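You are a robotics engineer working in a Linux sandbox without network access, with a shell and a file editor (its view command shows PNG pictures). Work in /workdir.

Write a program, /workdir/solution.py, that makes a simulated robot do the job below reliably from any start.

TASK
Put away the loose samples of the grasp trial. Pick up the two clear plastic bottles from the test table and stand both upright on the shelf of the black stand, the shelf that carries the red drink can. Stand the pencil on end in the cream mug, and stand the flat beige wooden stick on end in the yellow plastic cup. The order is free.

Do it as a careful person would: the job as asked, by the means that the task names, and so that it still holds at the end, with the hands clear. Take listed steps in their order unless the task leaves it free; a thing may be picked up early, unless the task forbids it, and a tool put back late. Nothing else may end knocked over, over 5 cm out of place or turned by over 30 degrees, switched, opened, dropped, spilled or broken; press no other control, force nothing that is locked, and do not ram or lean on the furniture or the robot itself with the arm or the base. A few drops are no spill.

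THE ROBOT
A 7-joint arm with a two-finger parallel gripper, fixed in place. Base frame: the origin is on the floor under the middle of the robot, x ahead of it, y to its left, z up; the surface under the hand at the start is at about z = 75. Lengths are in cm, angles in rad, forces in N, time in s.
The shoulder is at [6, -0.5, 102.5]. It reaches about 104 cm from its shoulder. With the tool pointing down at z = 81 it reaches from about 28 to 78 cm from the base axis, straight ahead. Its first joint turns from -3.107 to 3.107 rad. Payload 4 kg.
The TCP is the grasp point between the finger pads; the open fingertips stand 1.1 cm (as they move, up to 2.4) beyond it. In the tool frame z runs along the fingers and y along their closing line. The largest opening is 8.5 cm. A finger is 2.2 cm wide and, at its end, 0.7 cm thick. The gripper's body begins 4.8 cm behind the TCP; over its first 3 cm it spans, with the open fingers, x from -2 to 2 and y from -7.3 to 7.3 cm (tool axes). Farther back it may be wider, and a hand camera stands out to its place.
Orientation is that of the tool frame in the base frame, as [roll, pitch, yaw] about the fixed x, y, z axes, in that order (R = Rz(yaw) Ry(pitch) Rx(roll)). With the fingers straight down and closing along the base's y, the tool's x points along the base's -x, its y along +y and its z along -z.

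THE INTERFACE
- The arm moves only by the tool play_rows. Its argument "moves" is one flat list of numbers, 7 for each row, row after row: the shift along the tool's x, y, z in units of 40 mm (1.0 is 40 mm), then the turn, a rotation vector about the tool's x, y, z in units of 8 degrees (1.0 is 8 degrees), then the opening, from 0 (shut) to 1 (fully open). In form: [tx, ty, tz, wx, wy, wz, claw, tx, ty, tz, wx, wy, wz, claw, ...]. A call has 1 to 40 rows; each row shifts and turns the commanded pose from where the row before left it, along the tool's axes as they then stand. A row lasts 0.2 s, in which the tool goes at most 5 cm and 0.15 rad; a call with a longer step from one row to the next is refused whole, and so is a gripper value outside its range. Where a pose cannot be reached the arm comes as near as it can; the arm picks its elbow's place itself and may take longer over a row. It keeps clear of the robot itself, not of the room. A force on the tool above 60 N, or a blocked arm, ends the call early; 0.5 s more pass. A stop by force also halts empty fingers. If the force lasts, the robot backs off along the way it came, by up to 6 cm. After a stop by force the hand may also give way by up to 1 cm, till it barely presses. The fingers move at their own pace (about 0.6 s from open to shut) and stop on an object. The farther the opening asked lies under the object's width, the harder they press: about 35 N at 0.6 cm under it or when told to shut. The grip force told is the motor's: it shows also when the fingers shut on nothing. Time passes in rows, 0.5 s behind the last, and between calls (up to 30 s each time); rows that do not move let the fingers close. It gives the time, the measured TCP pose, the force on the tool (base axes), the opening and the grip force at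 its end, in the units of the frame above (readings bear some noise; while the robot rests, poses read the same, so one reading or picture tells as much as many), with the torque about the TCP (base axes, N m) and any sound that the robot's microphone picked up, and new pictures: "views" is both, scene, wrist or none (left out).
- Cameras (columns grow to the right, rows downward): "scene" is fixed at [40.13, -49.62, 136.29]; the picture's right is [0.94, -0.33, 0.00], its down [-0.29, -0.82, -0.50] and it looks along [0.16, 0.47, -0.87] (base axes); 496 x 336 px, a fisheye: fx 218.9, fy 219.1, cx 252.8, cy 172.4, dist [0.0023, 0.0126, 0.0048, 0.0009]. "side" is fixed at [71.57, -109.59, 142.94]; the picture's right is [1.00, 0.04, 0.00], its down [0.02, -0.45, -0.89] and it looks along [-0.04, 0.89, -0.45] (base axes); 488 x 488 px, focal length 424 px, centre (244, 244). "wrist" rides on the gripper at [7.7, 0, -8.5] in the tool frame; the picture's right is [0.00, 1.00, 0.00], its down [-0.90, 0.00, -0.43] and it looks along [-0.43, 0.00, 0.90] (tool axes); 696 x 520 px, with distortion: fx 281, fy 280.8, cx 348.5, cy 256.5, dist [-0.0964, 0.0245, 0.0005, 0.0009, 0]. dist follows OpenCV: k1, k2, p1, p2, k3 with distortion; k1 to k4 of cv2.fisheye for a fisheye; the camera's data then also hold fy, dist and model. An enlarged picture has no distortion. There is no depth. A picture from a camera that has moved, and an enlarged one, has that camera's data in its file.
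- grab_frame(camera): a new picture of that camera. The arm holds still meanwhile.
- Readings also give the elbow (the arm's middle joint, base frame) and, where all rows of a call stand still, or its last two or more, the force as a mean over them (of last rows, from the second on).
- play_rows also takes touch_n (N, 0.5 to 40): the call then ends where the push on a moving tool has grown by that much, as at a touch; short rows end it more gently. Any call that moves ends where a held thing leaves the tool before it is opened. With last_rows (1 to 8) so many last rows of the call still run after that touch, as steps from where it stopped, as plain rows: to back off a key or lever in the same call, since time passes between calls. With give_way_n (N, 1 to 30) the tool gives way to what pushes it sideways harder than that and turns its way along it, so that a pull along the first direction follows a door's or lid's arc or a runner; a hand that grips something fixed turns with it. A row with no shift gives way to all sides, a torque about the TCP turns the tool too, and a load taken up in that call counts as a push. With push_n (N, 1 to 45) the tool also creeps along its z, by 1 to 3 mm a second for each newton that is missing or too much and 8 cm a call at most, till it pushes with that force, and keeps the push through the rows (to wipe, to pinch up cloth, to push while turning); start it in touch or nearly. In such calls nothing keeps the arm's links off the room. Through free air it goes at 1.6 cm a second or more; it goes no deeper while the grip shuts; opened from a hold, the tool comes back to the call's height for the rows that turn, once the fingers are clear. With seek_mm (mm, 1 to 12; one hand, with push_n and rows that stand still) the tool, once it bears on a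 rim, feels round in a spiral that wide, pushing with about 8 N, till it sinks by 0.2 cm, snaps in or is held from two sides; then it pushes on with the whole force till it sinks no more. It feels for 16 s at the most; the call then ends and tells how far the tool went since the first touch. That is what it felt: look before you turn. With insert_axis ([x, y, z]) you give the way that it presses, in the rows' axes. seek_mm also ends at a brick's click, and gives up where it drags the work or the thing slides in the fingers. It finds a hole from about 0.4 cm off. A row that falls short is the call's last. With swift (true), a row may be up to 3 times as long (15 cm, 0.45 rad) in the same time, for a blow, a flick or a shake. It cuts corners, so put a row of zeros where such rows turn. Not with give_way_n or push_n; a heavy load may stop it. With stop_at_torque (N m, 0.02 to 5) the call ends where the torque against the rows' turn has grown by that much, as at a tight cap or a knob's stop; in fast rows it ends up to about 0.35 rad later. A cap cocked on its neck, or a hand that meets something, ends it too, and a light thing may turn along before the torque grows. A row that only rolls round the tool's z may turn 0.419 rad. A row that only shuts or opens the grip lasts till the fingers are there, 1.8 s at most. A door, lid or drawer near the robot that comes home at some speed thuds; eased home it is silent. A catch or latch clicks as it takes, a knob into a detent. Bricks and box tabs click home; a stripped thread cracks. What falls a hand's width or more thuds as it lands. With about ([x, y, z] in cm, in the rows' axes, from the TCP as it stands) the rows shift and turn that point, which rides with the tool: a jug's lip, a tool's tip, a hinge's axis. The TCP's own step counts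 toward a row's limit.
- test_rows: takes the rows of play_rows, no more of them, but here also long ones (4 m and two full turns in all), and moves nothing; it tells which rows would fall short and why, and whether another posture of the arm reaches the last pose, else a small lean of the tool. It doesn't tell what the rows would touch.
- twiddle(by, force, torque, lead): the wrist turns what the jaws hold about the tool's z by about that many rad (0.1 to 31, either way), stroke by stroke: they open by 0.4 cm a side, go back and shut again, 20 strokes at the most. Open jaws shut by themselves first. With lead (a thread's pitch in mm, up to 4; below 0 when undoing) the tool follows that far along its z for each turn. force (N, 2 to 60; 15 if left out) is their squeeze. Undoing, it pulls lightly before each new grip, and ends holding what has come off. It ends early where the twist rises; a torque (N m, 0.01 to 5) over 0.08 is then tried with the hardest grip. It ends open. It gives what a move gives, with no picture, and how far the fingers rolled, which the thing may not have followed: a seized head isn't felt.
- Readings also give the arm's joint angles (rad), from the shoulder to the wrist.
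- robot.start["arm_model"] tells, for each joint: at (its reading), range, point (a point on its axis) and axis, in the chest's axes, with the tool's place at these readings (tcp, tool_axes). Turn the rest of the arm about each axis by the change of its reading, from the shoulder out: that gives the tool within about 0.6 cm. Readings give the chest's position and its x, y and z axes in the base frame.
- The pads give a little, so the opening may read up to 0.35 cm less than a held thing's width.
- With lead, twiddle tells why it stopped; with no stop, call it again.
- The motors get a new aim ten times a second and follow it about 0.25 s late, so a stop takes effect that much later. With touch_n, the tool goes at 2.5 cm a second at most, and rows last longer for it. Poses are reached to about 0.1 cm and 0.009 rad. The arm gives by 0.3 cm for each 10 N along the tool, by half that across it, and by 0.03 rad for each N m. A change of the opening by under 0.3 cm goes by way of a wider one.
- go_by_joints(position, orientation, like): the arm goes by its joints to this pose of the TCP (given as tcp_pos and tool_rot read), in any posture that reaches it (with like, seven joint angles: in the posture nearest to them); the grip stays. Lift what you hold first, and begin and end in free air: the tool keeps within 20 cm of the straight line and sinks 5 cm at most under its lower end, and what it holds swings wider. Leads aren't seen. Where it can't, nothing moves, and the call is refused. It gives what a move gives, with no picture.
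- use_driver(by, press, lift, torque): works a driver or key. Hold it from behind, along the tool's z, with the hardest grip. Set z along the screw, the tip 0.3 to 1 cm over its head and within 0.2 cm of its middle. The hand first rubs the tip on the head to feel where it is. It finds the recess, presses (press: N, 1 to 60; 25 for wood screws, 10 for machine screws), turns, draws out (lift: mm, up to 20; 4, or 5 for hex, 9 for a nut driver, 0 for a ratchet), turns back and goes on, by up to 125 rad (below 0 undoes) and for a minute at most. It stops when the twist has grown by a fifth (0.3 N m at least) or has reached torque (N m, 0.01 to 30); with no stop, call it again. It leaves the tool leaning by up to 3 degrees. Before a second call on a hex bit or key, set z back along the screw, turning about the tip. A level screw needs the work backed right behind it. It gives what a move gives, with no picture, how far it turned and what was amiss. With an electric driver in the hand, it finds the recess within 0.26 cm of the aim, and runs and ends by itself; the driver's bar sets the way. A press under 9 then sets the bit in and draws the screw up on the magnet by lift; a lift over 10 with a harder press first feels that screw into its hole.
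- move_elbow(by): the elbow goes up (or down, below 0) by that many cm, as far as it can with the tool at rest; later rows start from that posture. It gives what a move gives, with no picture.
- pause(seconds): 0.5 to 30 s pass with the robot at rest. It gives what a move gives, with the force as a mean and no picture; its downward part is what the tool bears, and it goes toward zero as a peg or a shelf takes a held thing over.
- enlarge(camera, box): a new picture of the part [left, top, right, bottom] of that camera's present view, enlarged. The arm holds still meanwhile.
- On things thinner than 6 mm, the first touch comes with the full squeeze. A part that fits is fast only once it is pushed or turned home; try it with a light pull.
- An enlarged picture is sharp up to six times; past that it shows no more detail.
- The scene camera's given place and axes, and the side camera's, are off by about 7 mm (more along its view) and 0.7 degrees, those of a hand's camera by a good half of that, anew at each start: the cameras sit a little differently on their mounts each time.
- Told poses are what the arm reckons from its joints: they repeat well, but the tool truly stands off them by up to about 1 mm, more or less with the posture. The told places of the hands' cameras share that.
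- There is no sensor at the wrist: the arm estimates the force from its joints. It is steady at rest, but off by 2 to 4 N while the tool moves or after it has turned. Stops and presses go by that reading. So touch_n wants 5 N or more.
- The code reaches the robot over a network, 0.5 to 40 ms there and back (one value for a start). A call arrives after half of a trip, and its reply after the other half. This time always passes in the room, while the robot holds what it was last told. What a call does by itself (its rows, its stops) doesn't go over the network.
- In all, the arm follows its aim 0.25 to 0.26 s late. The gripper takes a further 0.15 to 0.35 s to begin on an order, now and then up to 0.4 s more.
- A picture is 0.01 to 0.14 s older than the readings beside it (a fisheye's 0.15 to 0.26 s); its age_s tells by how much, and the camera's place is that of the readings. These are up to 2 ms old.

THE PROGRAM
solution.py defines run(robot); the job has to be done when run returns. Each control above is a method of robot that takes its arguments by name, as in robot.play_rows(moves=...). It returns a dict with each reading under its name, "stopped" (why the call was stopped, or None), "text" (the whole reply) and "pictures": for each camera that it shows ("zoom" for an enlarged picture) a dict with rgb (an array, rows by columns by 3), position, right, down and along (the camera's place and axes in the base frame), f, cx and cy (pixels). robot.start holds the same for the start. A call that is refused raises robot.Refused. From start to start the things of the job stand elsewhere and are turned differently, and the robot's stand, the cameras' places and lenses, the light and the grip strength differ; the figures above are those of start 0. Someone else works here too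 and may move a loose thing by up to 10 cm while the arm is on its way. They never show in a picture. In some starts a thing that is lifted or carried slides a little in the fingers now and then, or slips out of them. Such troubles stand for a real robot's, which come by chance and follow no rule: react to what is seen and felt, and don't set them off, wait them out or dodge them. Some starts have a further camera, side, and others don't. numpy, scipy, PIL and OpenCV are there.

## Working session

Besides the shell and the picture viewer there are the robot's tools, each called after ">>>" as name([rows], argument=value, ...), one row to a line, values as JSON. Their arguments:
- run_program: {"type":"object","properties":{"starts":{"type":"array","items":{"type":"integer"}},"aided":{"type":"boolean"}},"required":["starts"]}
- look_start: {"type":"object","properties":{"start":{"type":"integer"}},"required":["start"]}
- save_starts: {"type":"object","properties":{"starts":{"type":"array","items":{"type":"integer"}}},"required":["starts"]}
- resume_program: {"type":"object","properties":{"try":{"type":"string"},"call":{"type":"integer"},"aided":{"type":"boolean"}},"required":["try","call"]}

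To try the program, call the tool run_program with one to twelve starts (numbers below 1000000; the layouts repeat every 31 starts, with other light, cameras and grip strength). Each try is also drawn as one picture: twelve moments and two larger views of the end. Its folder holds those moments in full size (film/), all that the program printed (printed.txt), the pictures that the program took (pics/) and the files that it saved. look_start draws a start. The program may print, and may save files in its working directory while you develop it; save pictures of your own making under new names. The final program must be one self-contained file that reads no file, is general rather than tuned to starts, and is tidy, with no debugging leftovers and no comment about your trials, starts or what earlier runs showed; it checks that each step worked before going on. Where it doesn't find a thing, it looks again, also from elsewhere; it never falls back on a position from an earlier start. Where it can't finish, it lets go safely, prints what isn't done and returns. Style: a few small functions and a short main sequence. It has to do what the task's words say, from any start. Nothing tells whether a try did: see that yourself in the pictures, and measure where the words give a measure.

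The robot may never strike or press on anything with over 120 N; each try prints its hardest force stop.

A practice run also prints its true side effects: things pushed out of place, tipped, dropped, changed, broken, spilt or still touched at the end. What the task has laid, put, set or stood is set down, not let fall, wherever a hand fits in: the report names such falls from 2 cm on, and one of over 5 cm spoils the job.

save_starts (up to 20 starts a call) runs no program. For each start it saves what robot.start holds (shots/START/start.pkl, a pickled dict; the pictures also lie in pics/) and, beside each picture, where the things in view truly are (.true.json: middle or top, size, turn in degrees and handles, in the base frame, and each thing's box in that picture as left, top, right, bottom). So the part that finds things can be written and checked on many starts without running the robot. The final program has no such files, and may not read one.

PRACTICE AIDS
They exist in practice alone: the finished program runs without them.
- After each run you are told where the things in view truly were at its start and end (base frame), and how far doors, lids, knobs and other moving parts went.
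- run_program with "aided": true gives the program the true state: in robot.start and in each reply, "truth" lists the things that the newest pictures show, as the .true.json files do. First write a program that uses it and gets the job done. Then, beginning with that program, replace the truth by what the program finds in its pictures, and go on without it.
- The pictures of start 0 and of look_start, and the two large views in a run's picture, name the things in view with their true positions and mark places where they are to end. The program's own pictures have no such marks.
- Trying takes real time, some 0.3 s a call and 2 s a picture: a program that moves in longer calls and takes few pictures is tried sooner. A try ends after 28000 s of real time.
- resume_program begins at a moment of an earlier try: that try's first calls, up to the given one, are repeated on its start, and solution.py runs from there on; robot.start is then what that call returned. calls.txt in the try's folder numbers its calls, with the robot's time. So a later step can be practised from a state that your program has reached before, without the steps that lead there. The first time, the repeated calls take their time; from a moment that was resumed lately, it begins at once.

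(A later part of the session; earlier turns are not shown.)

```bash
cd /workdir && sed -n 1,520p solution.py
```

```text
"""Put away the grasp samples: bottles onto the shelf, pencil into the mug, stick into the cup.

Lengths are in cm and poses are 4x4 matrices in the base frame. A sample's own frame has its
origin in its middle and its z along its length, towards the end that is to be on top.
"""
import itertools
from collections import namedtuple
from contextlib import suppress

import cv2
import numpy as np
from scipy import ndimage, optimize
from scipy.sparse.csgraph import shortest_path
from scipy.spatial.transform import Rotation

UP = np.array([0.0, 0.0, 1.0])
TABLE = 75.0
SHELF = TABLE + 25.6
CAP_WIDTH = 3.1
PAINT_END = -6.1  # where the pencil's paint gives way to the bare wood or the ferrule


def lathe(*profile):
    """Points on a solid of revolution, from (z, radius) pairs."""
    angles = np.radians(range(0, 360, 10))
    return np.array([(r * np.cos(a), r * np.sin(a), z) for z, r in profile for a in angles])


def box(*size):
    return np.array(list(itertools.product((-0.5, 0.5), repeat=3))) * size


# A thing is known in pictures by the outline of its coloured part (shape), which stands out
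# from the surroundings by a step in one of the tints of View.
Thing = namedtuple("Thing", "name length width height shape tint step")
BOTTLE = Thing("bottle", 20.3, 6.4, 6.2, lathe((-0.3, 3.15), (3.8, 3.15)), "cyan", 0.13)
PENCIL = Thing("pencil", 15.7, 0.9, 0.9, lathe((-7.6, 0.45), (7.6, 0.45)), "yellow", 0.22)
STICK = Thing("stick", 14.6, 2.2, 1.8, box(1.8, 2.2, 14.6), "beige", 0.08)
STICK_ON_EDGE = STICK._replace(width=1.8, height=2.2, shape=box(2.2, 1.8, 14.6))
MUG = Thing("mug", 9.5, 7.8, 7.8, lathe((-4.7, 3.6), (4.75, 3.85)), "beige", 0.08)
CUP = Thing("cup", 10.0, 7.3, 7.3, lathe((-5, 2.7), (5, 3.65)), "yellow", 0.45)
CAN = Thing("can", 12.2, 6.6, 6.6, lathe((-4.3, 3.2), (5.6, 3.2)), "red", 0.3)
WALL = Thing("end wall", 30.0, 41.3, 41.3, box(41.3, 0, 30), "black", 0.6)
WALL_EDGE = Thing("top edge of the end wall", 30.0, 1.3, 0.0, box(0, 1.3, 30), "white", 0.8)
VESSELS, VESSEL_FLOOR = {PENCIL.name: MUG, STICK.name: CUP}, 0.55
# Where along its length each sample is gripped: a bottle by the cap, since its thin body would not
# bear the squeeze, and the others high enough for the fingers to stay over the vessel's rim.
GRIPS = {BOTTLE.name: 9.5, PENCIL.name: 3.8, STICK.name: 4.85}

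HOVER = 11.0
UPPER_ARM, FOREARM, HAND, FULL_OPENING = 42.07, 31.44, 30.95, 8.5

# An obstacle: a rectangle with a rounded margin, solid from the floor up to its top.
Prism = namedtuple("Prism", "centre top radius heading half", defaults=(0.0, 0.0, (0.0, 0.0)))


class Setback(Exception):
    """A step did not work out, so that the state of things has to be looked at anew."""


class NoWay(Setback):
    """The arm has no clear way to do what is asked, and has not moved."""


# ---------------------------------------------------------------- geometry

def unit(v):
    return v / np.linalg.norm(v, axis=-1, keepdims=True)


def pose(position=(0, 0, 0), z=UP, x=(1, 0, 0)):
    """The pose with this z axis, and its x axis as near as can be to the one given."""
    z = unit(np.asarray(z, float))
    y = unit(np.cross(z, x))
    return np.vstack([np.column_stack([np.cross(y, z), y, z, position]), [0, 0, 0, 1]])


def turn(axis, degrees):
    result = np.eye(4)
    result[:3, :3] = Rotation.from_euler(axis, degrees, degrees=True).as_matrix()
    return result


def shift(x=0.0, y=0.0, z=0.0):
    result = np.eye(4)
    result[:3, 3] = x, y, z
    return result


def nudge(twists):
    """The poses for rows of a shift and a rotation vector in degrees."""
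    result = np.tile(np.eye(4), (*np.shape(twists)[:-1], 1, 1))
    result[..., :3, :3] = Rotation.from_rotvec(twists[..., 3:], degrees=True).as_matrix()
    result[..., :3, 3] = twists[..., :3]
    return result


def apply(frame, points):
    return np.asarray(points) @ frame[:3, :3].T + frame[:3, 3]


def apart(a, b):
    return np.linalg.norm(a[:3, 3] - b[:3, 3])


def distance(prism, points):
    """How far the points are outside the prism (below zero inside it)."""
    offset = points[..., 0] - prism.centre[0] + 1j * (points[..., 1] - prism.centre[1])
    offset = offset * np.exp(-1j * prism.heading)
    beyond = abs(offset.real) - prism.half[0], abs(offset.imag) - prism.half[1]

    def combined(a, b):
        return np.hypot(a.clip(0), b.clip(0)) + np.maximum(a, b).clip(None, 0)
    return combined(combined(*beyond) - prism.radius, points[..., 2] - prism.top)


def block(frame, xs, ys, height):
    """The obstacle that stands on the table over these ranges of a level frame."""
    return Prism(apply(frame, (np.mean(xs), np.mean(ys), 0)), TABLE + height, 0,
                 np.arctan2(frame[1, 0], frame[0, 0]), (np.ptp(xs) / 2, np.ptp(ys) / 2))


def fingertip(opening):
    """How far the fingertips stand beyond the TCP."""
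    return np.interp(opening, [0, 3, 5, 6.4, FULL_OPENING], [2.4, 2.35, 2.1, 1.8, 1.1])


def hand_balls(opening, sample=None, hold=None):
    """Balls (x, y, z, radius in the tool frame) that cover the hand and what it holds."""
    half, tip = opening / 2, fingertip(opening)
    balls = [(8.1, 0, -9.8, 2), (-4.1, 0, -10.1, 2.3)] + [(0, 0, -z, 4) for z in range(9, 30, 4)]
    for side in (-1, 1):
        balls += [(x, side * (half + 0.35), tip - z, 0.7) for x in (-0.6, 0.6) for z in (0.5, 1.7)]
        balls += [(0, side * (half + 0.5), tip - 3.2, 1.3), (0, side * (half + 1.6), tip - 5, 1.8),
                  (0, side * (4.2 + half / 5), -7.5, 2.2), (5.7, side * 2.7, -15, 2.5)]
    if sample:
        reach = (sample.length - sample.width / 2) / 2
        balls += [(*apply(np.linalg.inv(hold), UP * z), sample.width / 2)
                  for z in np.linspace(-reach, reach, 7)]
    return np.array(balls)


# ---------------------------------------------------------------- planning

class Planner:
    """Chooses postures and paths of the arm that keep clear of obstacles."""

    SWIVELS = np.radians(np.arange(-75, 76, 15))

    def __init__(self, start):
        joints = np.array(start["arm_model"]["point"]) + start["chest position"]
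        self.shoulder = np.append(joints[0, :2], joints[1, 2])
        self.low, self.high = np.array(start["arm_model"]["range"]).T
        self.body = [Prism(self.shoulder, self.shoulder[2] + 8, 6),  # the arm's pedestal
                     Prism(self.shoulder + (-11, 18, 0), 165, 7)]  # the mast beside it
        self.random = np.random.default_rng(0)

    def forward(self, q):
        """Elbow, wrist, TCP and tool axes for each row of joint angles."""
        upper = Rotation.from_euler("ZYZ", q[:, :3] * (1, 1, -1))
        fore = upper * Rotation.from_euler("Y", q[:, 3:4])
        axes = (fore * Rotation.from_euler("ZYZ", q[:, 4:] * (-1, 1, -1) + UP * np.pi)).as_matrix()
        elbow = self.shoulder + upper.apply(UP) * UPPER_ARM
        wrist = elbow + fore.apply(UP) * FOREARM
        return elbow, wrist, wrist + axes[:, :, 2] * HAND, axes

    def postures(self, poses):
        """Joint angles for each pose, by elbow swivel and wrist flip; nan when out of reach."""
        poses = poses[:, None]
        wrist = poses[..., :3, 3] - poses[..., :3, 2] * HAND - self.shoulder
        span = np.linalg.norm(wrist, axis=-1, keepdims=True)
        along = (span ** 2 + UPPER_ARM ** 2 - FOREARM ** 2) / (2 * span)
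        left = unit(np.cross(UP, wrist))
        out = (np.cos(self.SWIVELS)[:, None] * np.cross(wrist / span, left)
               + np.sin(self.SWIVELS)[:, None] * left)
        elbow = wrist / span * along + out * np.sqrt((UPPER_ARM ** 2 - along ** 2).clip(0))
        hinge = np.cross(out, wrist / span)
        upper, fore = (np.stack([np.cross(hinge, z), hinge, z], -1)
                       for z in (unit(elbow), unit(wrist - elbow)))

        def angles(m):
            return np.stack([np.arctan2(m[..., 1, 2], m[..., 0, 2]),
                             np.arccos(m[..., 2, 2].clip(-1, 1)),
                             np.arctan2(m[..., 2, 1], -m[..., 2, 0])], -1)
        bend = np.arccos((upper[..., 2] * fore[..., 2]).sum(-1, keepdims=True).clip(-1, 1))
        hand = angles(fore.swapaxes(-1, -2) @ poses[..., :3, :3]) * (-1, 1, -1) + UP * np.pi
        q = np.concatenate([angles(upper) * (1, 1, -1), bend, hand], -1)
        q = np.concatenate([q, q * (1, 1, 1, 1, 1, -1, 1) + (0, 0, 0, 0, np.pi, 0, np.pi)], 1)
        return np.where(span < UPPER_ARM + FOREARM, (q + np.pi) % (2 * np.pi) - np.pi, np.nan)

    def clearance(self, q, balls, obstacles):
        """For each posture, the gap to each obstacle, to the robot itself and to the table."""
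        elbow, wrist, tcp, axes = self.forward(q)
        steps = np.linspace(0, 1, 7)[:, None]
        forearm = elbow[:, None] + steps * (wrist - elbow)[:, None]
        upper_arm = self.shoulder + (1.4 * steps - 0.4) * (elbow - self.shoulder)[:, None]
        points = np.concatenate([tcp[:, None] + balls[:, :3] @ axes.swapaxes(1, 2), forearm], 1)
        radii = np.append(balls[:, 3], np.linspace(7, 6, 7))
        gaps = [(distance(prism, points) - radii).min(1) for prism in [*self.body, *obstacles]]
        gaps.append(np.linalg.norm(upper_arm - tcp[:, None], axis=2).min(1) - 18)
        bulky = np.append(balls[:, 2] < -7, np.ones(7, bool))
        gaps.append((points[:, bulky, 2] - radii[bulky]).min(1) - TABLE - 2)
        return np.transpose(gaps)

    def rate(self, strokes, balls, obstacles, near):
        """The cost of each stroke (a row of poses), and the best posture to begin it in."""
        strokes = np.array(strokes)
        q = self.postures(strokes.reshape(-1, 4, 4)).reshape(*strokes.shape[:2], -1, 7)
        q = q.swapaxes(1, 2)
        slack = np.minimum(q - self.low, self.high - q).min((2, 3))
        usable = (slack > 0.08) & (abs(np.diff(q, axis=2)).max((2, 3), initial=0) < 1)
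        cost = np.full(usable.shape, np.inf)
        if usable.any():
            gap = self.clearance(q[usable].reshape(-1, 7), balls, obstacles)
            gap = gap.reshape(usable.sum(), strokes.shape[1], -1).min(1)
            cost[usable] = np.where(gap > 0.4, 6 / gap.clip(0.4, 6) - 1, np.inf).sum(1)
            cost[usable] += 0.3 / slack[usable].clip(0, 0.5)
            cost[usable] += 0.15 * np.linalg.norm(q[usable][:, 0] - near, axis=1)
            cost[usable] += np.interp(q[usable][..., 5].min(1), [-0.5, 0, 0.5], [2, 4, 0])
            cost += 0.5 * np.tile(self.SWIVELS, 2) ** 2
        return cost.min(1), q[np.arange(len(q)), cost.argmin(1), 0]

    def path(self, start, goal, balls, obstacles):
        """Postures from start to goal with free straight legs between them (a lazy roadmap)."""
        ends = np.array([start, goal])
        obstacles = [*obstacles, Prism((0, 0), TABLE + 4, 300)]
        end_gaps = self.clearance(ends, balls, obstacles) - 0.3
        end_tcps = self.forward(ends)[2]

        chord = np.linspace(*end_tcps, 20)

        def free(q):
            away = abs(q[:, None] - ends).max(2)
            wanted = (end_gaps + 5 * away[..., None]).min(1).clip(None, 4)
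            tcp = self.forward(q)[2]
            on_course = np.linalg.norm(tcp[:, None] - chord, axis=2).min(1) < leeway
            over_table = tcp[:, 0] > min(end_tcps[:, 0].min() - 2, 28)
            return (self.clearance(q, balls, obstacles) > wanted).all(1) & on_course & over_table

        for spread, leeway in ((0.2, 14), (0.3, 20), (0.4, 30), (0.6, 100)):
            nodes = start + self.random.random((1500, 1)) * (goal - start)
            nodes += self.random.normal(0, spread, nodes.shape)
            nodes = nodes.clip(self.low + 0.15, self.high - 0.15)
            nodes = np.vstack([ends, nodes[free(nodes)][:200]])
            marks = np.hstack([nodes, self.forward(nodes)[2] / 12])
            lengths = np.linalg.norm(marks[:, None] - marks, axis=2) ** 1.1 + 0.1
            for _ in range(500):
                towards = shortest_path(lengths, indices=1, return_predecessors=True)[1]
                if towards[0] < 0:
                    break
                route = [0]
                while route[-1] != 1:
                    a, b = route[-1], towards[route[-1]]
                    if not free(np.linspace(nodes[a], nodes[b], 50)).all():
                        lengths[a, b] = lengths[b, a] = 0
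                        break
                    route.append(b)
                else:
                    return nodes[route]
        raise NoWay("no free path for the arm")


# ---------------------------------------------------------------- moving

class Arm:
    """The robot's controls, in terms of poses."""

    def __init__(self, robot):
        self.robot, self.planner = robot, Planner(robot.start)
        self.opening = FULL_OPENING
        self.sample = None  # what it has lifted
        self.hold = None  # the tool's pose in that sample's frame
        self.read(robot.start)

    def read(self, reply):
        self.tool = shift(*reply["tcp_pos"])
        self.tool[:3, :3] = Rotation.from_euler("xyz", reply["tool_rot"]).as_matrix()
        self.joints = np.array(reply["joint angles"])
        self.width = reply["gripper_width"]
        return reply["stopped"]

    def grip(self, opening):
        self.opening = opening
        self.read(self.robot.play_rows(moves=[0] * 6 + [opening / FULL_OPENING]))

    def holds(self):
        return self.opening == 0 and self.width > 0.4

    def sample_frame(self):
        return self.tool @ np.linalg.inv(self.hold)

    def line(self, goal, speed=8.0, **options):
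        """Go straight towards a pose at about that speed (cm/s); tells whether it got there."""
        way = goal[:3, 3] - self.tool[:3, 3]
        spin = Rotation.from_matrix(self.tool[:3, :3].T @ goal[:3, :3]).as_rotvec(degrees=True)
        count = min(40, 1 + int(max(np.linalg.norm(way) * 5 / speed, np.linalg.norm(spin) / 3)))
        turned = Rotation.from_rotvec(np.outer(range(count), spin / count), degrees=True)
        rows = [[*(way @ axes / count / 4), *(spin / count / 8), self.opening / FULL_OPENING]
                for axes in self.tool[:3, :3] @ turned.as_matrix()]
        held = self.holds()
        stopped = self.read(self.robot.play_rows(moves=np.ravel(rows).tolist(), **options))
        if held and not self.holds():
            raise Setback("it slipped out of the fingers")
        return not stopped and apart(self.tool, goal) < 0.8

    def go(self, goal):
        if not self.line(goal):
            raise Setback("the hand did not get where it was sent")

    def feel(self, goal, early, beyond=0.0):
        """Go to a pose or beyond it, till a touch; one may come at most that early."""
        way = unit(goal[:3, 3] - self.tool[:3, 3])
        for _ in range(2):
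            if (apart(self.tool, goal) < early + 1
                    or self.line(shift(*-way * (early + 0.5)) @ goal, 2.5, touch_n=7)):
                self.line(shift(*way * beyond) @ goal, 1.0, touch_n=5.5)
            if (goal[:3, 3] - self.tool[:3, 3]) @ way < early:
                return
            self.go(shift(*-way) @ self.tool)
        raise Setback("something is in the way")

    def swing(self, goal):
        """Go by the joints, in pieces short enough for the tool to keep near its straight line."""
        _, _, tcp, axes = self.planner.forward(np.linspace(self.joints, goal, 11))
        bulge = np.linalg.norm(tcp - np.linspace(tcp[0], tcp[-1], 11), axis=1).max()
        if bulge < 12 and tcp[:, 2].min() > min(tcp[0, 2], tcp[-1, 2]) - 3:
            try:
                stopped = self.read(self.robot.go_by_joints(
                    position=tcp[-1].tolist(), like=goal.tolist(),
                    orientation=Rotation.from_matrix(axes[-1]).as_euler("xyz").tolist()))
            except self.robot.Refused as refusal:
                if abs(goal - self.joints).max() < 0.1:
                    raise Setback(f"a move was refused: {refusal}")
            else:
                if stopped:
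                    raise Setback(f"the arm stopped on its way: {stopped}")
                return
        self.swing((self.joints + goal) / 2)
        self.swing(goal)

    def rate(self, strokes, obstacles):
        balls = hand_balls(self.opening or self.width + 2)
        return self.planner.rate(strokes, balls, obstacles, self.joints)

    def reaches(self, stroke, obstacles):
        return np.isfinite(self.rate([stroke], obstacles)[0][0])

    def begin(self, strokes, obstacles, penalties=0.0, avoid=()):
        """Travel to the first pose of the best of these strokes, and return its index."""
        costs, postures = self.rate(strokes, obstacles)
        best = np.argmin(costs + penalties)
        if not np.isfinite((costs + penalties)[best]):
            raise NoWay("no clear posture of the arm reaches there")
        balls = hand_balls(self.width, self.sample, self.hold)
        for goal in self.planner.path(self.joints, postures[best], balls, [*obstacles, *avoid])[1:]:
            self.swing(goal)
        return best

    def let_go(self):
        """Open the fingers, draw back along them and open fully."""
        self.sample = None
        if self.opening == 0:
            self.grip(min(max(self.width, 2) + 2, FULL_OPENING))
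        self.line(self.tool @ shift(z=-8))
        self.grip(FULL_OPENING)


# ---------------------------------------------------------------- seeing

Match = namedtuple("Match", "score thing frame")
SURE, LIKELY = 0.55, 0.38


class View:
    """A picture of the hand camera, in which things can be found."""

    def __init__(self, picture, white, mount=np.eye(4)):
        self.dist = np.array(picture["dist"])
        self.lens = np.array([[picture["f"], 0, picture["cx"]],
                              [0, picture["fy"], picture["cy"]], [0, 0, 1]])
        self.camera = pose(picture["position"], picture["along"], picture["right"]) @ mount
        self.eye = self.camera[:3, 3]
        self.rgb = picture["rgb"][:int(picture["cy"] + 0.17 * picture["fy"])]  # above the fingers
        smooth = cv2.GaussianBlur(np.float32(self.rgb / white), (0, 0), 0.8)
        red, green, blue = cv2.split(np.log(smooth + 0.06))
        warmth, lit = red - blue, np.clip(2 * (green + 1.5), 0, 1)
        pale = 3 * (0.42 - cv2.dilate(warmth, np.ones((5, 5))))
        self.tints = {"yellow": warmth.clip(0) * lit,
                      "beige": np.minimum(warmth, pale).clip(0) * lit,
                      "cyan": np.minimum(green - red, -warmth).clip(0) * lit,
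                      "red": red - green, "blue": blue - green, "dark": -green,
                      "black": -green.clip(-1.1), "paint": 2 * green - red - blue,
                      "edge": np.linalg.norm(np.gradient(smooth, axis=1), axis=2) ** 0.5,
                      "white": cv2.morphologyEx(green, cv2.MORPH_TOPHAT, np.ones((25, 25)))}

    def project(self, points):
        """Pixels as complex numbers: column + 1j * row."""
        x, y, z = np.moveaxis((points - self.eye) @ self.camera[:3, :3], -1, 0)
        plain = (x + 1j * y) / z.clip(0.5)
        r2, tangential = abs(plain) ** 2, self.dist[3] + 1j * self.dist[2]
        bent = (plain * (1 + self.dist[0] * r2 + self.dist[1] * r2 ** 2)
                + 2 * tangential * r2 + np.conj(tangential) * plain ** 2)
        (fx, _, cx), (_, fy, cy), _ = self.lens
        return fx * bent.real + cx + 1j * (fy * bent.imag + cy)

    def rays(self, pixels):
        """Directions in the camera's own frame."""
        pixels = np.reshape(pixels, (-1, 1, 2)).astype(float)
        plain = cv2.undistortPoints(pixels, self.lens, self.dist)
        return unit(np.insert(plain[:, 0], 2, 1, axis=1))

    def tint_at(self, tint, points):
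        pixels = self.project(points)
        return ndimage.map_coordinates(self.tints[tint], [pixels.imag, pixels.real], order=1,
                                       cval=np.nan)

    def probes(self, thing, frame):
        """Points just inside and just outside the thing's outline, in its own frame."""
        eye = apply(np.linalg.inv(frame), self.eye)
        pixels = self.project(apply(frame, thing.shape))
        hull = cv2.convexHull(np.float32([pixels.real, pixels.imag]).T, returnPoints=False)[:, 0]
        corners = thing.shape[np.append(hull, hull[0])]
        arc = np.append(0, np.linalg.norm(np.diff(unit(corners - eye), axis=0), axis=1).cumsum())
        steps = np.linspace(0, arc[-1], 90, endpoint=False)
        rim = np.transpose([np.interp(steps, arc, c) for c in corners.T])
        if thing.name in (BOTTLE.name, CAN.name):  # the colour is a sleeve, seen on its near side
            front = unit(eye * (1, 1, 0))
            rim -= 2 * np.outer((rim @ front).clip(None, 0), front)
        outward = unit(np.cross(np.roll(rim, -1, 0) - np.roll(rim, 1, 0), rim - eye))
        gaps = np.multiply.outer((-1, 1), (0.2, 0.55, 1)) * min(0.45 * thing.width, 0.7)
        return rim + gaps[..., None, None] * outward

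    def likeness(self, thing, frames):
        """For each of some like poses, the shares of the outline that stand out and are in view."""
        probes = self.probes(thing, frames[0]).reshape(-1, 3)
        points = probes @ frames[:, :3, :3].swapaxes(1, 2) + frames[:, None, :3, 3]
        tint = self.tint_at(thing.tint, points).reshape(len(frames), 2, -1)
        contrast = np.tanh((tint[:, 0] - tint[:, 1]) / thing.step * 1.5)
        return np.array([np.nan_to_num(contrast).mean(1), np.isfinite(contrast).mean(1)])

    def profile(self, tint, frame, heights, radius):
        """The tint along the near side of a cylinder round this frame's z axis."""
        front = unit(apply(np.linalg.inv(frame), self.eye) * (1, 1, 0)) * radius
        arc = np.array([apply(turn("z", angle), front) for angle in range(-40, 41, 10)])
        tints = self.tint_at(tint, apply(frame, arc[:, None] + np.outer(heights, UP)))
        return np.nan_to_num(np.median(tints, axis=0))

    def find(self, thing, level, upright):
        """Matches for what might be this thing, lying or standing at that level."""
        centre, size = thing.shape.mean(0), np.ptp(thing.shape, axis=0).max()
        height = level + (thing.length / 2 + centre[2] if upright else thing.height / 2)
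        spread = size / 8, size / 8, 0, 0, 0, 0 if upright else 130 / size
        tint = cv2.GaussianBlur(self.tints[thing.tint], (0, 0), 1) / thing.step
        for threshold in (0.8, 1.3, 2):
            mask = np.uint8(tint > threshold)
            for blob in cv2.findContours(mask, cv2.RETR_LIST, cv2.CHAIN_APPROX_NONE)[0]:
                if len(blob) < 40 or cv2.contourArea(blob, True) > -len(blob):
                    continue
                rays = self.rays(blob) @ self.camera[:3, :3].T
                spots = self.eye + rays * (height - self.eye[2]) / rays[:, 2:].clip(None, -0.01)
                middle, sides, angle = cv2.minAreaRect(np.float32(spots[:, :2]))
                if middle[0] > 12 and np.hypot(*middle) < 130 and 0.3 < max(sides) / size < 3:
                    angle += 90 * ((sides[0] > sides[1]) == (thing is BOTTLE))
                    frame = shift(*middle, height) @ turn("ZY", (angle, 0 if upright else 90))
                    yield fit([self], thing, frame @ shift(*-centre), spread)


def fit(views, thing, frame, spread=(1.2, 1.2, 0, 0, 0, 6), pivot=None):
    """The best match near this pose, which is shifted and turned in the pivot's axes."""
    if pivot is None:
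        pivot = shift(*apply(frame, thing.shape.mean(0)))
    offset, random = np.linalg.inv(pivot) @ frame, np.random.default_rng(0)
    twists = random.normal(0, spread, (400, 6)) * np.linspace(0, 1.5, 400)[:, None]
    for scale in 0.4 * 0.62 ** np.arange(7):
        frames = pivot @ nudge(twists) @ offset
        scores, in_view = sum(view.likeness(thing, frames) for view in views)
        order = np.argsort(-scores)
        twists = np.repeat(twists[order[:8]], 10, axis=0)
        twists[1:] += random.normal(0, spread, (79, 6)) * scale
    return Match(scores[order[0]] / max(in_view[order[0]], 0.7), thing, frames[order[0]])


def groups(matches):
    """The good matches, gathered by place, with the best of each place first."""
    matches = sorted((m for m in matches if m.score > SURE), key=lambda m: -m.score)
    while matches:
        yield [m for m in matches if apart(m.frame, matches[0].frame) < 5]
        matches = [m for m in matches if apart(m.frame, matches[0].frame) >= 5]


def locate(views, thing, *stances):
    """Matches for a thing in any of these stances, first those that most views agree on."""
    matches = [group[0] for view in views
               for group in groups(m for stance in stances for m in view.find(thing, *stance))]
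    ranked = sorted(groups(matches), key=lambda group: -sum(m.score - SURE for m in group))
    return [group[0] for group in ranked]


def cap_first(views, bottle):
    """The match of a bottle the right way round: the label is bluer at the end near the cap."""
    ends = sum(view.profile("blue", bottle.frame, (0.1, 3.6), 3.15) for view in views)
    if ends[1] > ends[0] or bottle.frame[2, 2] > 0.5:
        return bottle
    return bottle._replace(frame=bottle.frame @ shift(*2 * BOTTLE.shape.mean(0)) @ turn("x", 180))


def by_cap(view, bottle):
    """Labels sit at various heights, so set a bottle's match by the dark line under its cap."""
    offsets = np.linspace(-1.1, 1.1, 45)
    below, line, *cap = (view.profile("dark", bottle.frame, z + offsets, CAP_WIDTH / 2)
                         for z in (8.45, 8.85, 9.25, 9.7))
    offset = offsets[np.argmax(3 * line - below - 2 * np.max(cap, axis=0))]
    thing = bottle.thing._replace(shape=bottle.thing.shape - UP * offset)
    return Match(bottle.score, thing, bottle.frame @ shift(z=offset))


def by_sides(view, sample, frame):
    """A held sample's frame, set by the two straight and nearly mirrored sides of its outline."""
    span = np.clip(sample.shape[[0, -1], 2], -6.5, GRIPS[sample.name] - 1.8)
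    radius = sample.shape[:, 1].max() + 0.06
```

```bash
cd /workdir && sed -n 520,971p solution.py
```

```text
    radius = sample.shape[:, 1].max() + 0.06
    widths, tapers = np.meshgrid(np.linspace(0.55, 1.3, 120), np.linspace(-0.2, 0.2, 131))
    ys = radius * (widths.reshape(-1, 1) + tapers.reshape(-1, 1) * np.linspace(-1, 1, 40))
    sides = [np.stack(np.broadcast_arrays(0, y, np.linspace(*span, 40)), -1) for y in (ys, -ys)]
    eye, scores, normals = apply(np.linalg.inv(frame), view.eye), [], []
    for lines in sides:
        inner, outer = (view.tint_at(sample.tint, apply(frame, lines * (1, scale, 1)))
                        for scale in (0.92, 1.08))
        edge = view.tint_at("edge", apply(frame, lines))
        evidence = np.tanh((inner - outer) / sample.step) + 4.5 * edge
        scores.append(np.nansum(evidence, 1).reshape(widths.shape))
    play = int(25 * np.ptp(span) / radius), int(200 / radius)
    for lines, own, other in zip(sides, scores, scores[::-1]):
        ends = lines[np.argmax(own + ndimage.maximum_filter(other, play)), [0, -1]]
        normal = unit(np.cross(*(ends - eye)))
        normals.append(normal * np.sign(normal[1] * ends[0, 1]))
    top = np.linalg.solve([*normals, UP], [*(np.dot(normals, eye) - radius), sample.length / 2])
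    axis = np.cross(*normals)
    return frame @ pose(top, axis / axis[2]) @ shift(z=-sample.length / 2)


def by_paint(view, frame, lifted=True):
    """The gripped pencil's frame, set by the lower end of its paint. Lifted, it may have turned."""
    grip = shift(z=GRIPS[PENCIL.name])
    slides = [grip @ turn("y", -step) @ np.linalg.inv(grip) if lifted else shift(z=step / 20)
              for step in range(60, 0, -1)] + [shift(z=-step / 10) for step in range(16)]
    across = [(0, y, PAINT_END) for y in (-0.3, 0, 0.3)]
    points = np.array([apply(frame @ slide, across) for slide in slides])
    paint = np.nan_to_num(view.tint_at("paint", points)).max(1)
    return frame @ slides[np.argmax(np.cumsum((paint > 0.42 * np.percentile(paint, 90)) - 0.3))]


def by_handle(views, mug):
    """The match of the mug, turned so that its x axis points to the handle."""
    handle = np.array([(5.3, 0, 3.0), (6.6, 0, 1.8), (7.1, 0, 0), (6.6, 0, -1.5)])
    frames = [mug.frame @ turn("z", angle) for angle in range(0, 360, 5)]
    points = np.array([apply(frame, handle) for frame in frames])
    votes = sum(np.nansum(view.tint_at(MUG.tint, points).clip(0, 0.12) - 0.06, 1) for view in views)
    return mug._replace(frame=frames[np.argmax(votes)])


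def find_stand(views):
    """The stand's frame: at the front foot of its near wall, x along the shelf and y into it."""
    walls = [fit(views, WALL, shift(z=-WALL.height / 2) @ edge.frame, (1, 2.5, 0, 0, 0, 2))
             for edge in locate(views, WALL_EDGE, (TABLE + WALL.height, False))[:4]]
    for wall in sorted(walls, key=lambda match: -match.score):
        if wall.score > LIKELY:
            centre, normal = wall.frame[:3, 3], wall.frame[:3, 1]
            return (pose(centre, UP, normal * np.sign(normal @ centre))
                    @ shift(0, -WALL.length / 2, -WALL.height / 2))
    return None


def stands_in(views, sample, vessel):
    """Whether the upper part of a sample is seen sticking out of a vessel."""
    shape = (sample.shape + UP * sample.length / 2).clip((-9, -9, 9), (9, 9, 13.4))
    part = sample._replace(shape=shape, step=1.5 * sample.step)
    foot = shift(*vessel.frame[:2, 3], TABLE + VESSEL_FLOOR)
    return fit(views, part, foot, (0.7, 0.7, 0.2, 16, 16, 30), foot @ shift(z=2.5)).score > LIKELY


def table_colour(pictures):
    pixels = np.vstack([picture["rgb"].reshape(-1, 3) for picture in pictures])
    return np.median(pixels[pixels[:, 1] >= np.percentile(pixels[:, 1], 80)], axis=0)


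def mount_error(views):
    """How the camera sits off its told place, such that rays to like features meet."""
    sift, features, pairs = cv2.SIFT_create(contrastThreshold=0.02), [], []
    for view in views:
        points, descriptors = sift.detectAndCompute(np.ascontiguousarray(view.rgb), None)
        if len(points) > 1:
            features.append((view.camera, view.rays([p.pt for p in points]), descriptors))
    for (a, rays_a, marks_a), (b, rays_b, marks_b) in itertools.combinations(features, 2):
        alike = [best for best, second in cv2.BFMatcher().knnMatch(marks_a, marks_b, k=2)
                 if best.distance < 0.7 * second.distance]
        pairs.append((a, rays_a[[m.queryIdx for m in alike]],
                      b, rays_b[[m.trainIdx for m in alike]]))

    def misses(twist):
        result = [twist / 0.3]
        for a, rays_a, b, rays_b in pairs:
            step = np.linalg.inv(a @ nudge(twist)) @ b @ nudge(twist)
            rays_b = rays_b @ step[:3, :3].T
            normals = np.cross(unit(step[:3, 3]), [rays_a, rays_b])
            result.append(700 * (normals[0] * rays_b).sum(1) / np.sqrt((normals ** 2).sum((0, 2))))
        return np.concatenate(result)
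    rough = optimize.least_squares(misses, np.zeros(6), loss="cauchy", f_scale=4).x
    return nudge(optimize.least_squares(misses, rough, loss="cauchy").x)


# ---------------------------------------------------------------- the scene

def lookout(bearing, reach, height, lean=0, roll=0):
    """A pose of the hand over the table, leaning outwards, with the camera on the far side."""
    return (turn("z", bearing) @ shift(reach, 0, TABLE + height) @ turn("y", -lean)
            @ pose(z=-UP) @ turn("z", roll))


def prism_of(match):
    thing, centre, axis = match.thing, match.frame[:3, 3], match.frame[:3, 2]
    if axis[2] > 0.5:
        return Prism(centre, centre[2] + thing.length / 2, thing.width / 2)
    return Prism(centre, centre[2] + thing.height / 2, thing.width / 2,
                 np.arctan2(axis[1], axis[0]), ((thing.length - thing.width) / 2, 0))


class Scene:
    """Where things are, as last seen."""

    TOURS = [[lookout(35, 46, 47, 4), lookout(-5, 44, 47, 4), lookout(-50, 48, 47, 4),
              lookout(-30, 68, 45, 28), pose((52, -32, 127), (0.7, 0.35, -0.55), UP)],
             [pose((59, -35, 124), (0.65, 0.5, -0.45), UP), lookout(-35, 58, 38, -5, 155),
              lookout(-25, 52, 35, 0, 90), lookout(20, 44, 40, 0, 90)],
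             [lookout(60, 48, 36, 8), lookout(30, 58, 34, 12), lookout(10, 38, 32, -12),
              lookout(-45, 38, 32, -12), lookout(-25, 60, 32, 40)]]
    # The stand and what is built up round it: x range, y range and height in the stand's frame.
    FIXTURES = {"end wall": ((0, 1.3), (0, 30), WALL.height),
                "shelf": ((0, 53), (0, 30), SHELF - TABLE),
                "base plate": ((0, 53), (-5, 0), 2),
                "far wall and computer": ((51.5, 70), (-60, 30), 50),
                "overhanging desk": ((7, 70), (-120, -54), 50),
                "rail and power supply": ((-18, 70), (-120, -56), 13),
                "toys": ((-24, 70), (48, 120), 9),
                "signal box": ((-24, -20), (-30, -19), 2.5),
                "power box": ((-24, -20), (-54, -43), 2.5)}

    def __init__(self, arm):
        self.arm, self.stand = arm, None
        self.landmarks, self.loose, self.shelved, self.filled = {}, [], [], []
        self.attempted, self.approaches = [], []
        pictures = self.tour(self.TOURS[0] + self.TOURS[1])
        self.white = table_colour(pictures)
        self.mount = mount_error([View(picture, self.white) for picture in pictures])
        if not self.interpret(pictures):
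            self.interpret(pictures + self.tour(self.TOURS[2]))

    def picture(self):
        return self.arm.robot.grab_frame(camera="wrist")["pictures"]["wrist"]

    def look(self):
        return View(self.picture(), self.white, self.mount)

    def tour(self, lookouts):
        """Pictures from those of the lookouts that the hand can get to, else from where it is."""
        pictures = []
        for place in lookouts:
            with suppress(Setback):
                self.arm.begin([[place]], self.obstacles())
                pictures.append(self.picture())
        return pictures or [self.picture()]

    def survey(self):
        """Look round, and from further places too while anything is not accounted for."""
        pictures = []
        for lookouts in self.TOURS:
            pictures += self.tour(lookouts)
            if self.interpret(pictures):
                return

    def interpret(self, pictures):
        """Take the state of things from these pictures; tells whether all were found."""
        views = [View(picture, self.white, self.mount) for picture in pictures]
        if self.stand is None:
            self.stand = find_stand(views)
        for thing, level in (MUG, TABLE), (CUP, TABLE), (CAN, SHELF):
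            for match in locate(views, thing, (level, True))[:1]:
                self.landmarks[thing.name] = by_handle(views, match) if thing is MUG else match
        self.loose, self.shelved = [], []
        for match in locate(views, BOTTLE, *itertools.product((TABLE, SHELF), (False, True)))[:2]:
            on_shelf = match.frame[2, 3] > SHELF + BOTTLE.height
            (self.shelved if on_shelf else self.loose).append(cap_first(views, match))
        self.loose.sort(key=lambda match: np.hypot(*match.frame[:2, 3]))
        for sample in PENCIL, STICK:
            if not self.is_put_away(sample, views):
                self.loose += locate(views, sample, (TABLE, False))[:1]
        return (self.stand is not None and len(self.landmarks) == 3
                and len(self.loose + self.shelved + self.filled) == 4)

    def is_put_away(self, sample, views):
        """Whether the sample stands in its vessel, as seen before or in these views."""
        name = VESSELS[sample.name].name
        if name in self.landmarks and name not in self.filled:
            if stands_in(views, sample, self.landmarks[name]):
                self.filled.append(name)
        return name in self.filled

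    def relocate(self, vessel, view):
        """Bring a vessel's place up to date from a near view."""
        frame = self.landmarks[vessel.name].frame
        seen = max([fit([view], vessel, frame), *view.find(vessel, TABLE, True)],
                   key=lambda match: match.score)
        if seen.score < SURE:
            raise Setback(f"the {vessel.name} is not where it was seen")
        self.landmarks[vessel.name] = seen._replace(frame=pose(seen.frame[:3, 3], UP, frame[:3, 0]))

    def obstacles(self):
        prisms = list(map(prism_of, [*self.landmarks.values(), *self.loose, *self.shelved]))
        for name in self.filled:
            prisms.append(Prism(self.landmarks[name].frame[:3, 3], TABLE + 16.5, 6))
        if MUG.name in self.landmarks:
            prisms.append(block(self.landmarks[MUG.name].frame, (0, 7.8), (-1.2, 1.2), 8.7))
        if self.stand is None:
            return prisms + [block(np.eye(4), (66, 130), (-22, 40), WALL.height),
                             Prism((0, 0), TABLE + 22, 300)]
        return prisms + [block(self.stand, *extent) for extent in self.FIXTURES.values()]

    def goals(self, sample):
        """The poses in which a sample may be set down, and a penalty for each."""
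        if sample.name in VESSELS:
            vessel = self.landmarks.get(VESSELS[sample.name].name)
            if vessel is None:
                raise Setback(f"the {VESSELS[sample.name].name} is not to be seen")
            spot = shift(*vessel.frame[:2, 3], TABLE + VESSEL_FLOOR + sample.length / 2)
            return [spot @ turn("z", heading) for heading in range(0, 360, 15)], 0.0
        # The first bottle goes to the far part of the shelf, since the hand cannot reach past it.
        places = np.arange(7, 19, 2) if self.shelved else np.arange(21, 31, 2)
        goals, penalties = [], []
        for along, inward in itertools.product(places, (5, 7, 11)):
            spot = self.stand @ shift(along, inward, SHELF - TABLE + sample.length / 2)
            penalty = self.crowding(sample, spot[:3, 3]) + 0.3 * abs(along - places.mean())
            goals += [spot @ turn("z", heading) for heading in range(0, 100, 10)]
            penalties += [penalty] * 10
        return goals, np.array(penalties)

    def crowding(self, sample, points):
        """A penalty for how near to other things a sample with its axis at these points is."""
        gap = min(distance(prism, points).min() for prism in self.obstacles()) - sample.width / 2
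        return 6 / min(gap, 6) if gap > 1.5 else np.inf

    def next_sample(self):
        """The loose sample least often attempted where it lies; None when none is worth a try."""
        counts = [sum(apart(match.frame, frame) < 2 for frame in self.attempted)
                  for match in self.loose]
        if self.stand is None or min(counts, default=7) >= 7:
            return None
        match = self.loose.pop(np.argmin(counts))
        self.attempted.append(match.frame)
        return match

    def undone(self):
        standing = sum(match.frame[2, 2] > 0.5 for match in self.shelved)
        return ["a bottle does not stand on the shelf"] * (2 - standing) + [
            f"the {name} does not stand in the {vessel.name}"
            for name, vessel in VESSELS.items() if vessel.name not in self.filled]


# ---------------------------------------------------------------- choosing a grasp

def hold_for(sample, lean, higher=0.0):
    """The tool's pose in a sample's frame: near its top and leaning that way, camera footwards."""
    back = 0.9
    if sample.name in VESSELS:  # as deep in the fingers as the table allows
        room = sample.height / 2 - 1.1 * abs(np.sin(np.radians(lean)))
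        back = fingertip(sample.width) - room / np.cos(np.radians(lean))
    return shift(z=GRIPS[sample.name] + higher) @ turn("y", 90 + lean) @ shift(z=-back)


def grasping_stroke(grasp):
    """Tool poses: to look from, on the way in, at the grasp and lifted."""
    return [grasp @ shift(z=-HOVER), grasp @ shift(z=-4), grasp, shift(z=3) @ grasp]


def placing_stroke(sample, goal, hold):
    """Tool poses: to look from, over the goal, at the goal and drawn back."""
    there = [goal @ hold, goal @ hold @ shift(z=-4), goal @ hold @ shift(z=-8)]
    if sample.name in VESSELS:
        return [goal @ shift(-9, 7, 14) @ hold_for(sample, 45), goal @ shift(z=12) @ hold, *there]
    return [goal @ shift(-7, 0, 8) @ hold, goal @ shift(z=3.5) @ hold, *there]


def good_holds(scene, sample):
    """Holds on a sample, each with the cost of putting it away when so held."""
    if sample.name in VESSELS:
        holds = [(hold_for(sample, lean, higher), abs(lean - 21) / 10 + 4 * higher)
                 for lean in (8, 15, 25, 35, 45) for higher in (0, 1.4)]
    else:
        holds = [(hold_for(sample, lean), abs(lean - 10) / 15)
                 for lean in (-4, 3, 10, 18, 26, 34, 42)]
    goals, penalties = scene.goals(sample)
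    for hold, cost in holds:
        strokes = [placing_stroke(sample, goal, hold) for goal in goals]
        yield hold, cost + min(scene.arm.rate(strokes, scene.obstacles())[0] + penalties)


def makeshift_holds(sample):
    """Holds that do for fetching a sample from an awkward place, each with a cost."""
    heights = (1.4, 0, -2, -4) if sample.name in VESSELS else (0,)
    return [(hold_for(sample, lean, higher), abs(lean - 15) / 10 + abs(higher))
            for lean in (-20, -12, -4, 8, 20, 32, 44, 56) for higher in heights]


def spins_of(match):
    """Changes of a sample's frame that serve as well for a grasp, each with a cost."""
    if match.thing.name in VESSELS:
        return [(turn("x", end) @ shift(y=aside), 5 * abs(aside))
                for end in (0, 180) for aside in (0, -0.4, 0.4)]
    if match.frame[2, 2] > 0.5:
        return [(turn("z", roll), 0) for roll in range(0, 360, 15)]
    return [(turn("z", roll), max(abs(roll) - 40, 0)) for roll in range(-55, 56, 5)]


def hover_over(scene, match, holds):
    """Go near a sample, in line for the best grasp; returns its spin and its hold."""
    options, strokes, costs = [], [], []
    for (hold, hold_cost), (spin, spin_cost) in itertools.product(holds, spins_of(match)):
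        grasp = match.frame @ spin @ hold
        options.append((spin, hold))
        strokes.append(grasping_stroke(grasp))
        repeats = sum(apart(strokes[-1][0], earlier) < 3 for earlier in scene.approaches)
        costs.append(hold_cost + spin_cost + 8 * grasp[2, 1] ** 2 + 4 * repeats)
    best = scene.arm.begin(strokes, scene.obstacles(), np.array(costs), avoid=[prism_of(match)])
    scene.approaches.append(scene.arm.tool)
    return options[best]


# ---------------------------------------------------------------- the job

def pick_up(scene, match):
    """Look at a sample from near by, grip it and lift it; tells whether the hold is a good one."""
    arm, good = scene.arm, True
    width = CAP_WIDTH if match.thing is BOTTLE else match.thing.width
    arm.grip(width + 1.7)
    try:
        spin, hold = hover_over(scene, match, good_holds(scene, match.thing))
    except NoWay:
        good, (spin, hold) = False, hover_over(scene, match, makeshift_holds(match.thing))
    view, lying = scene.look(), match.frame[2, 2] < 0.5
    match = fit([view], match.thing, match.frame, (1.2, 1.2, 0, 0, 0, 5 * lying))
    if match.score < SURE:
        raise Setback("it is not where it was seen")
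    if match.thing is BOTTLE:
        match = by_cap(view, match)
    grasp = match.frame @ spin @ hold
    arm.go(grasp @ shift(z=-7))
    arm.feel(grasp, early=min(match.thing.height / 2, 0.7), beyond=0.2)
    arm.grip(0)
    if abs(arm.width - width) > 0.55:
        raise Setback("the fingers did not shut on it")
    check_grasp(scene, match, hold, good)
    arm.go(shift(z=3) @ grasp)
    arm.go(shift(z=2) @ grasp @ shift(z=-HOVER))
    return good


def check_grasp(scene, match, hold, good):
    """Take note of what the shut fingers hold, if it still lies as it did."""
    arm, view = scene.arm, scene.look()
    sample = STICK_ON_EDGE if match.thing is STICK and arm.width < 2 else match.thing
    near = fit([view], sample, shift(z=(sample.height - match.thing.height) / 2) @ match.frame)
    if good and (near.score < LIKELY or apart(near.frame, match.frame) > 1.5):
        raise Setback("it has moved")
    arm.sample, arm.hold = sample, hold
    if good and sample is PENCIL:
        arm.hold = np.linalg.inv(by_paint(view, arm.sample_frame(), lifted=False)) @ arm.tool


def check_hold(scene):
    """Take note if the held sample has slid in the fingers; returns the view that shows it."""
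    arm, sample, view = scene.arm, scene.arm.sample, scene.look()
    expected, foot = arm.sample_frame(), shift(z=-sample.length / 2)
    frame = by_paint(view, expected) if sample is PENCIL else by_sides(view, sample, expected)
    seen = fit([view], sample, frame, (0, 0.2, 0.5, 0, 0, 0), frame)
    if not arm.holds() or seen.score < LIKELY:
        raise Setback("it does not sit well in the fingers")
    if apart(frame @ foot, expected @ foot) > sample.length / 13:
        arm.hold = np.linalg.inv(frame) @ arm.tool
    return view


def carry(scene):
    """Bring the held sample near its goal, and return the goal as it is seen from there."""
    arm, sample = scene.arm, scene.arm.sample
    check_hold(scene)
    for _ in range(3):
        goals, penalties = scene.goals(sample)
        strokes = [placing_stroke(sample, goal, arm.hold) for goal in goals]
        best = arm.begin(strokes, scene.obstacles(), penalties)
        view = check_hold(scene)
        if sample.name in VESSELS:
            scene.relocate(VESSELS[sample.name], view)
        goal = scene.goals(sample)[0][best]
        stroke = placing_stroke(sample, goal, arm.hold)
        if apart(goal, goals[best]) < 2 and arm.reaches(stroke, scene.obstacles()):
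            return goal
    raise Setback("things keep shifting")


def set_down(scene, goal):
    """Lower the held sample till it is felt to stand, and let go of it."""
    arm, sample = scene.arm, scene.arm.sample
    arm.go(placing_stroke(sample, goal, arm.hold)[1])
    check_hold(scene)
    arm.go(placing_stroke(sample, goal, arm.hold)[1])
    arm.feel(goal @ arm.hold, early=1.8, beyond=1.2)
    if sample.name in VESSELS:
        vessel = scene.landmarks[VESSELS[sample.name].name]
        seen = fit([scene.look()], vessel.thing, vessel.frame)
        if seen.score < LIKELY or apart(seen.frame, vessel.frame) > 2:
            raise Setback(f"it is not inside the {vessel.thing.name}")
    if sample is PENCIL:  # lean it towards the rim, so that it does not fall against it
        foot = goal @ shift(z=-sample.length / 2)
        arm.go(foot @ turn("y", 13) @ np.linalg.inv(foot) @ arm.tool)
    scene.loose.append(Match(1.0, sample, arm.sample_frame()))
    arm.let_go()
    if sample.name in VESSELS and not scene.is_put_away(sample, [scene.look()]):
        raise Setback("it is not seen standing where it was put")


def lay_aside(scene):
    """Lay the held sample on the bare table before the robot, where it is easy to grip anew."""
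    arm, sample, obstacles = scene.arm, scene.arm.sample, scene.obstacles()
    axis = np.outer(np.linspace(-0.5, 0.5, 9) * sample.length, UP)
    frames = [shift(x, y, TABLE + sample.height / 2) @ turn("ZY", (heading, 90))
              for x in (32, 38) for y in range(-35, 10, 8) for heading in range(0, 360, 30)]
    regrasps = [grasping_stroke(frame @ hold_for(sample, 15)) for frame in frames]
    penalties = arm.rate(regrasps, obstacles)[0]
    penalties += [3 * scene.crowding(sample, apply(frame, axis)) for frame in frames]
    best = arm.begin([grasping_stroke(frame @ arm.hold) for frame in frames], obstacles, penalties)
    arm.go(shift(z=4) @ frames[best] @ arm.hold)
    arm.feel(frames[best] @ arm.hold, early=1.5, beyond=0.5)


def recover(scene):
    """Free the hand, putting down what it has lifted."""
    arm = scene.arm
    with suppress(Setback):
        if arm.sample and arm.holds():
            arm.line(shift(z=np.clip(TABLE + 25 - arm.tool[2, 3], 3, 12)) @ arm.tool)
            lay_aside(scene)
            arm.let_go()
    with suppress(Setback):
        if arm.sample and arm.holds():
            arm.line(shift(z=TABLE - arm.tool[2, 3]) @ arm.tool, touch_n=6)
    if arm.opening < FULL_OPENING:
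        arm.let_go()


def run(robot):
    """Put the samples away one by one, looking the whole scene over after each."""
    scene = Scene(Arm(robot))
    for match in itertools.islice(iter(scene.next_sample, None), 40):
        try:
            if not pick_up(scene, match):
                raise Setback("it has to be gripped anew in a better place")
            set_down(scene, carry(scene))
        except Setback as setback:
            print(f"Setback with the {match.thing.name}: {setback}.")
            recover(scene)
        scene.survey()
    undone = scene.undone()
    print(f"Not done: {'; '.join(undone)}." if undone else "All samples are put away.")
```

```bash
cd /workdir && ls runs/022_start114 && for d in runs/021_start* runs/022_start*; do echo "== $d"; sort $d/printed.txt | uniq -c; done
```

```text
calls.txt
film
film.png
pics
printed.txt
solution.py
== runs/021_start100
      1 All samples are put away.
== runs/021_start101
      1 All samples are put away.
== runs/021_start102
      1 All samples are put away.
== runs/021_start103
      1 All samples are put away.
== runs/021_start104
      1 All samples are put away.
      2 Setback with the pencil: it slipped out of the fingers.
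      1 Setback with the pencil: no clear posture of the arm reaches there.
      1 Setback with the stick: the fingers did not shut on it.
== runs/021_start105
      1 All samples are put away.
      1 Setback with the pencil: the arm stopped on its way: the held thing left the tool; the commanded pose is now the measured one.
      1 Setback with the stick: it slipped out of the fingers.
== runs/021_start106
      1 All samples are put away.
      1 Setback with the stick: the fingers did not shut on it.
== runs/021_start107
      1 All samples are put away.
== runs/021_start108
      1 All samples are put away.
      1 Setback with the pencil: the fingers did not shut on it.
== runs/021_start109
      1 All samples are put away.
      1 Setback with the pencil: the arm stopped on its way: the held thing left the tool; the commanded pose is now the measured one.
      1 Setback with the stick: the arm stopped on its way: the held thing left the tool; the commanded pose is now the measured one.
== runs/021_start110
      1 All samples are put away.
== runs/021_start111
      1 All samples are put away.
      1 Setback with the stick: the fingers did not shut on it.
== runs/022_start112
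      1 All samples are put away.
      1 Setback with the pencil: it slipped out of the fingers.
== runs/022_start113
      1 All samples are put away.
== runs/022_start114
      1 All samples are put away.
      1 Setback with the pencil: it does not sit well in the fingers.
      1 Setback with the pencil: the fingers did not shut on it.
      2 Setback with the stick: it does not sit well in the fingers.
      2 Setback with the stick: it is not where it was seen.
      2 Setback with the stick: it slipped out of the fingers.
      2 Setback with the stick: the arm stopped on its way: the held thing left the tool; the commanded pose is now the measured one.
== runs/022_start115
      1 All samples are put away.
      1 Setback with the bottle: it slipped out of the fingers.
== runs/022_start116
      1 All samples are put away.
== runs/022_start117
      1 All samples are put away.
== runs/022_start118
      1 All samples are put away.
      1 Setback with the stick: the fingers did not shut on it.
== runs/022_start119
      1 All samples are put away.
== runs/022_start120
      1 All samples are put away.
== runs/022_start121
      1 All samples are put away.
== runs/022_start122
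      1 All samples are put away.
      1 Setback with the stick: the fingers did not shut on it.
== runs/022_start123
      1 All samples are put away.
      1 Setback with the pencil: the fingers did not shut on it.
```

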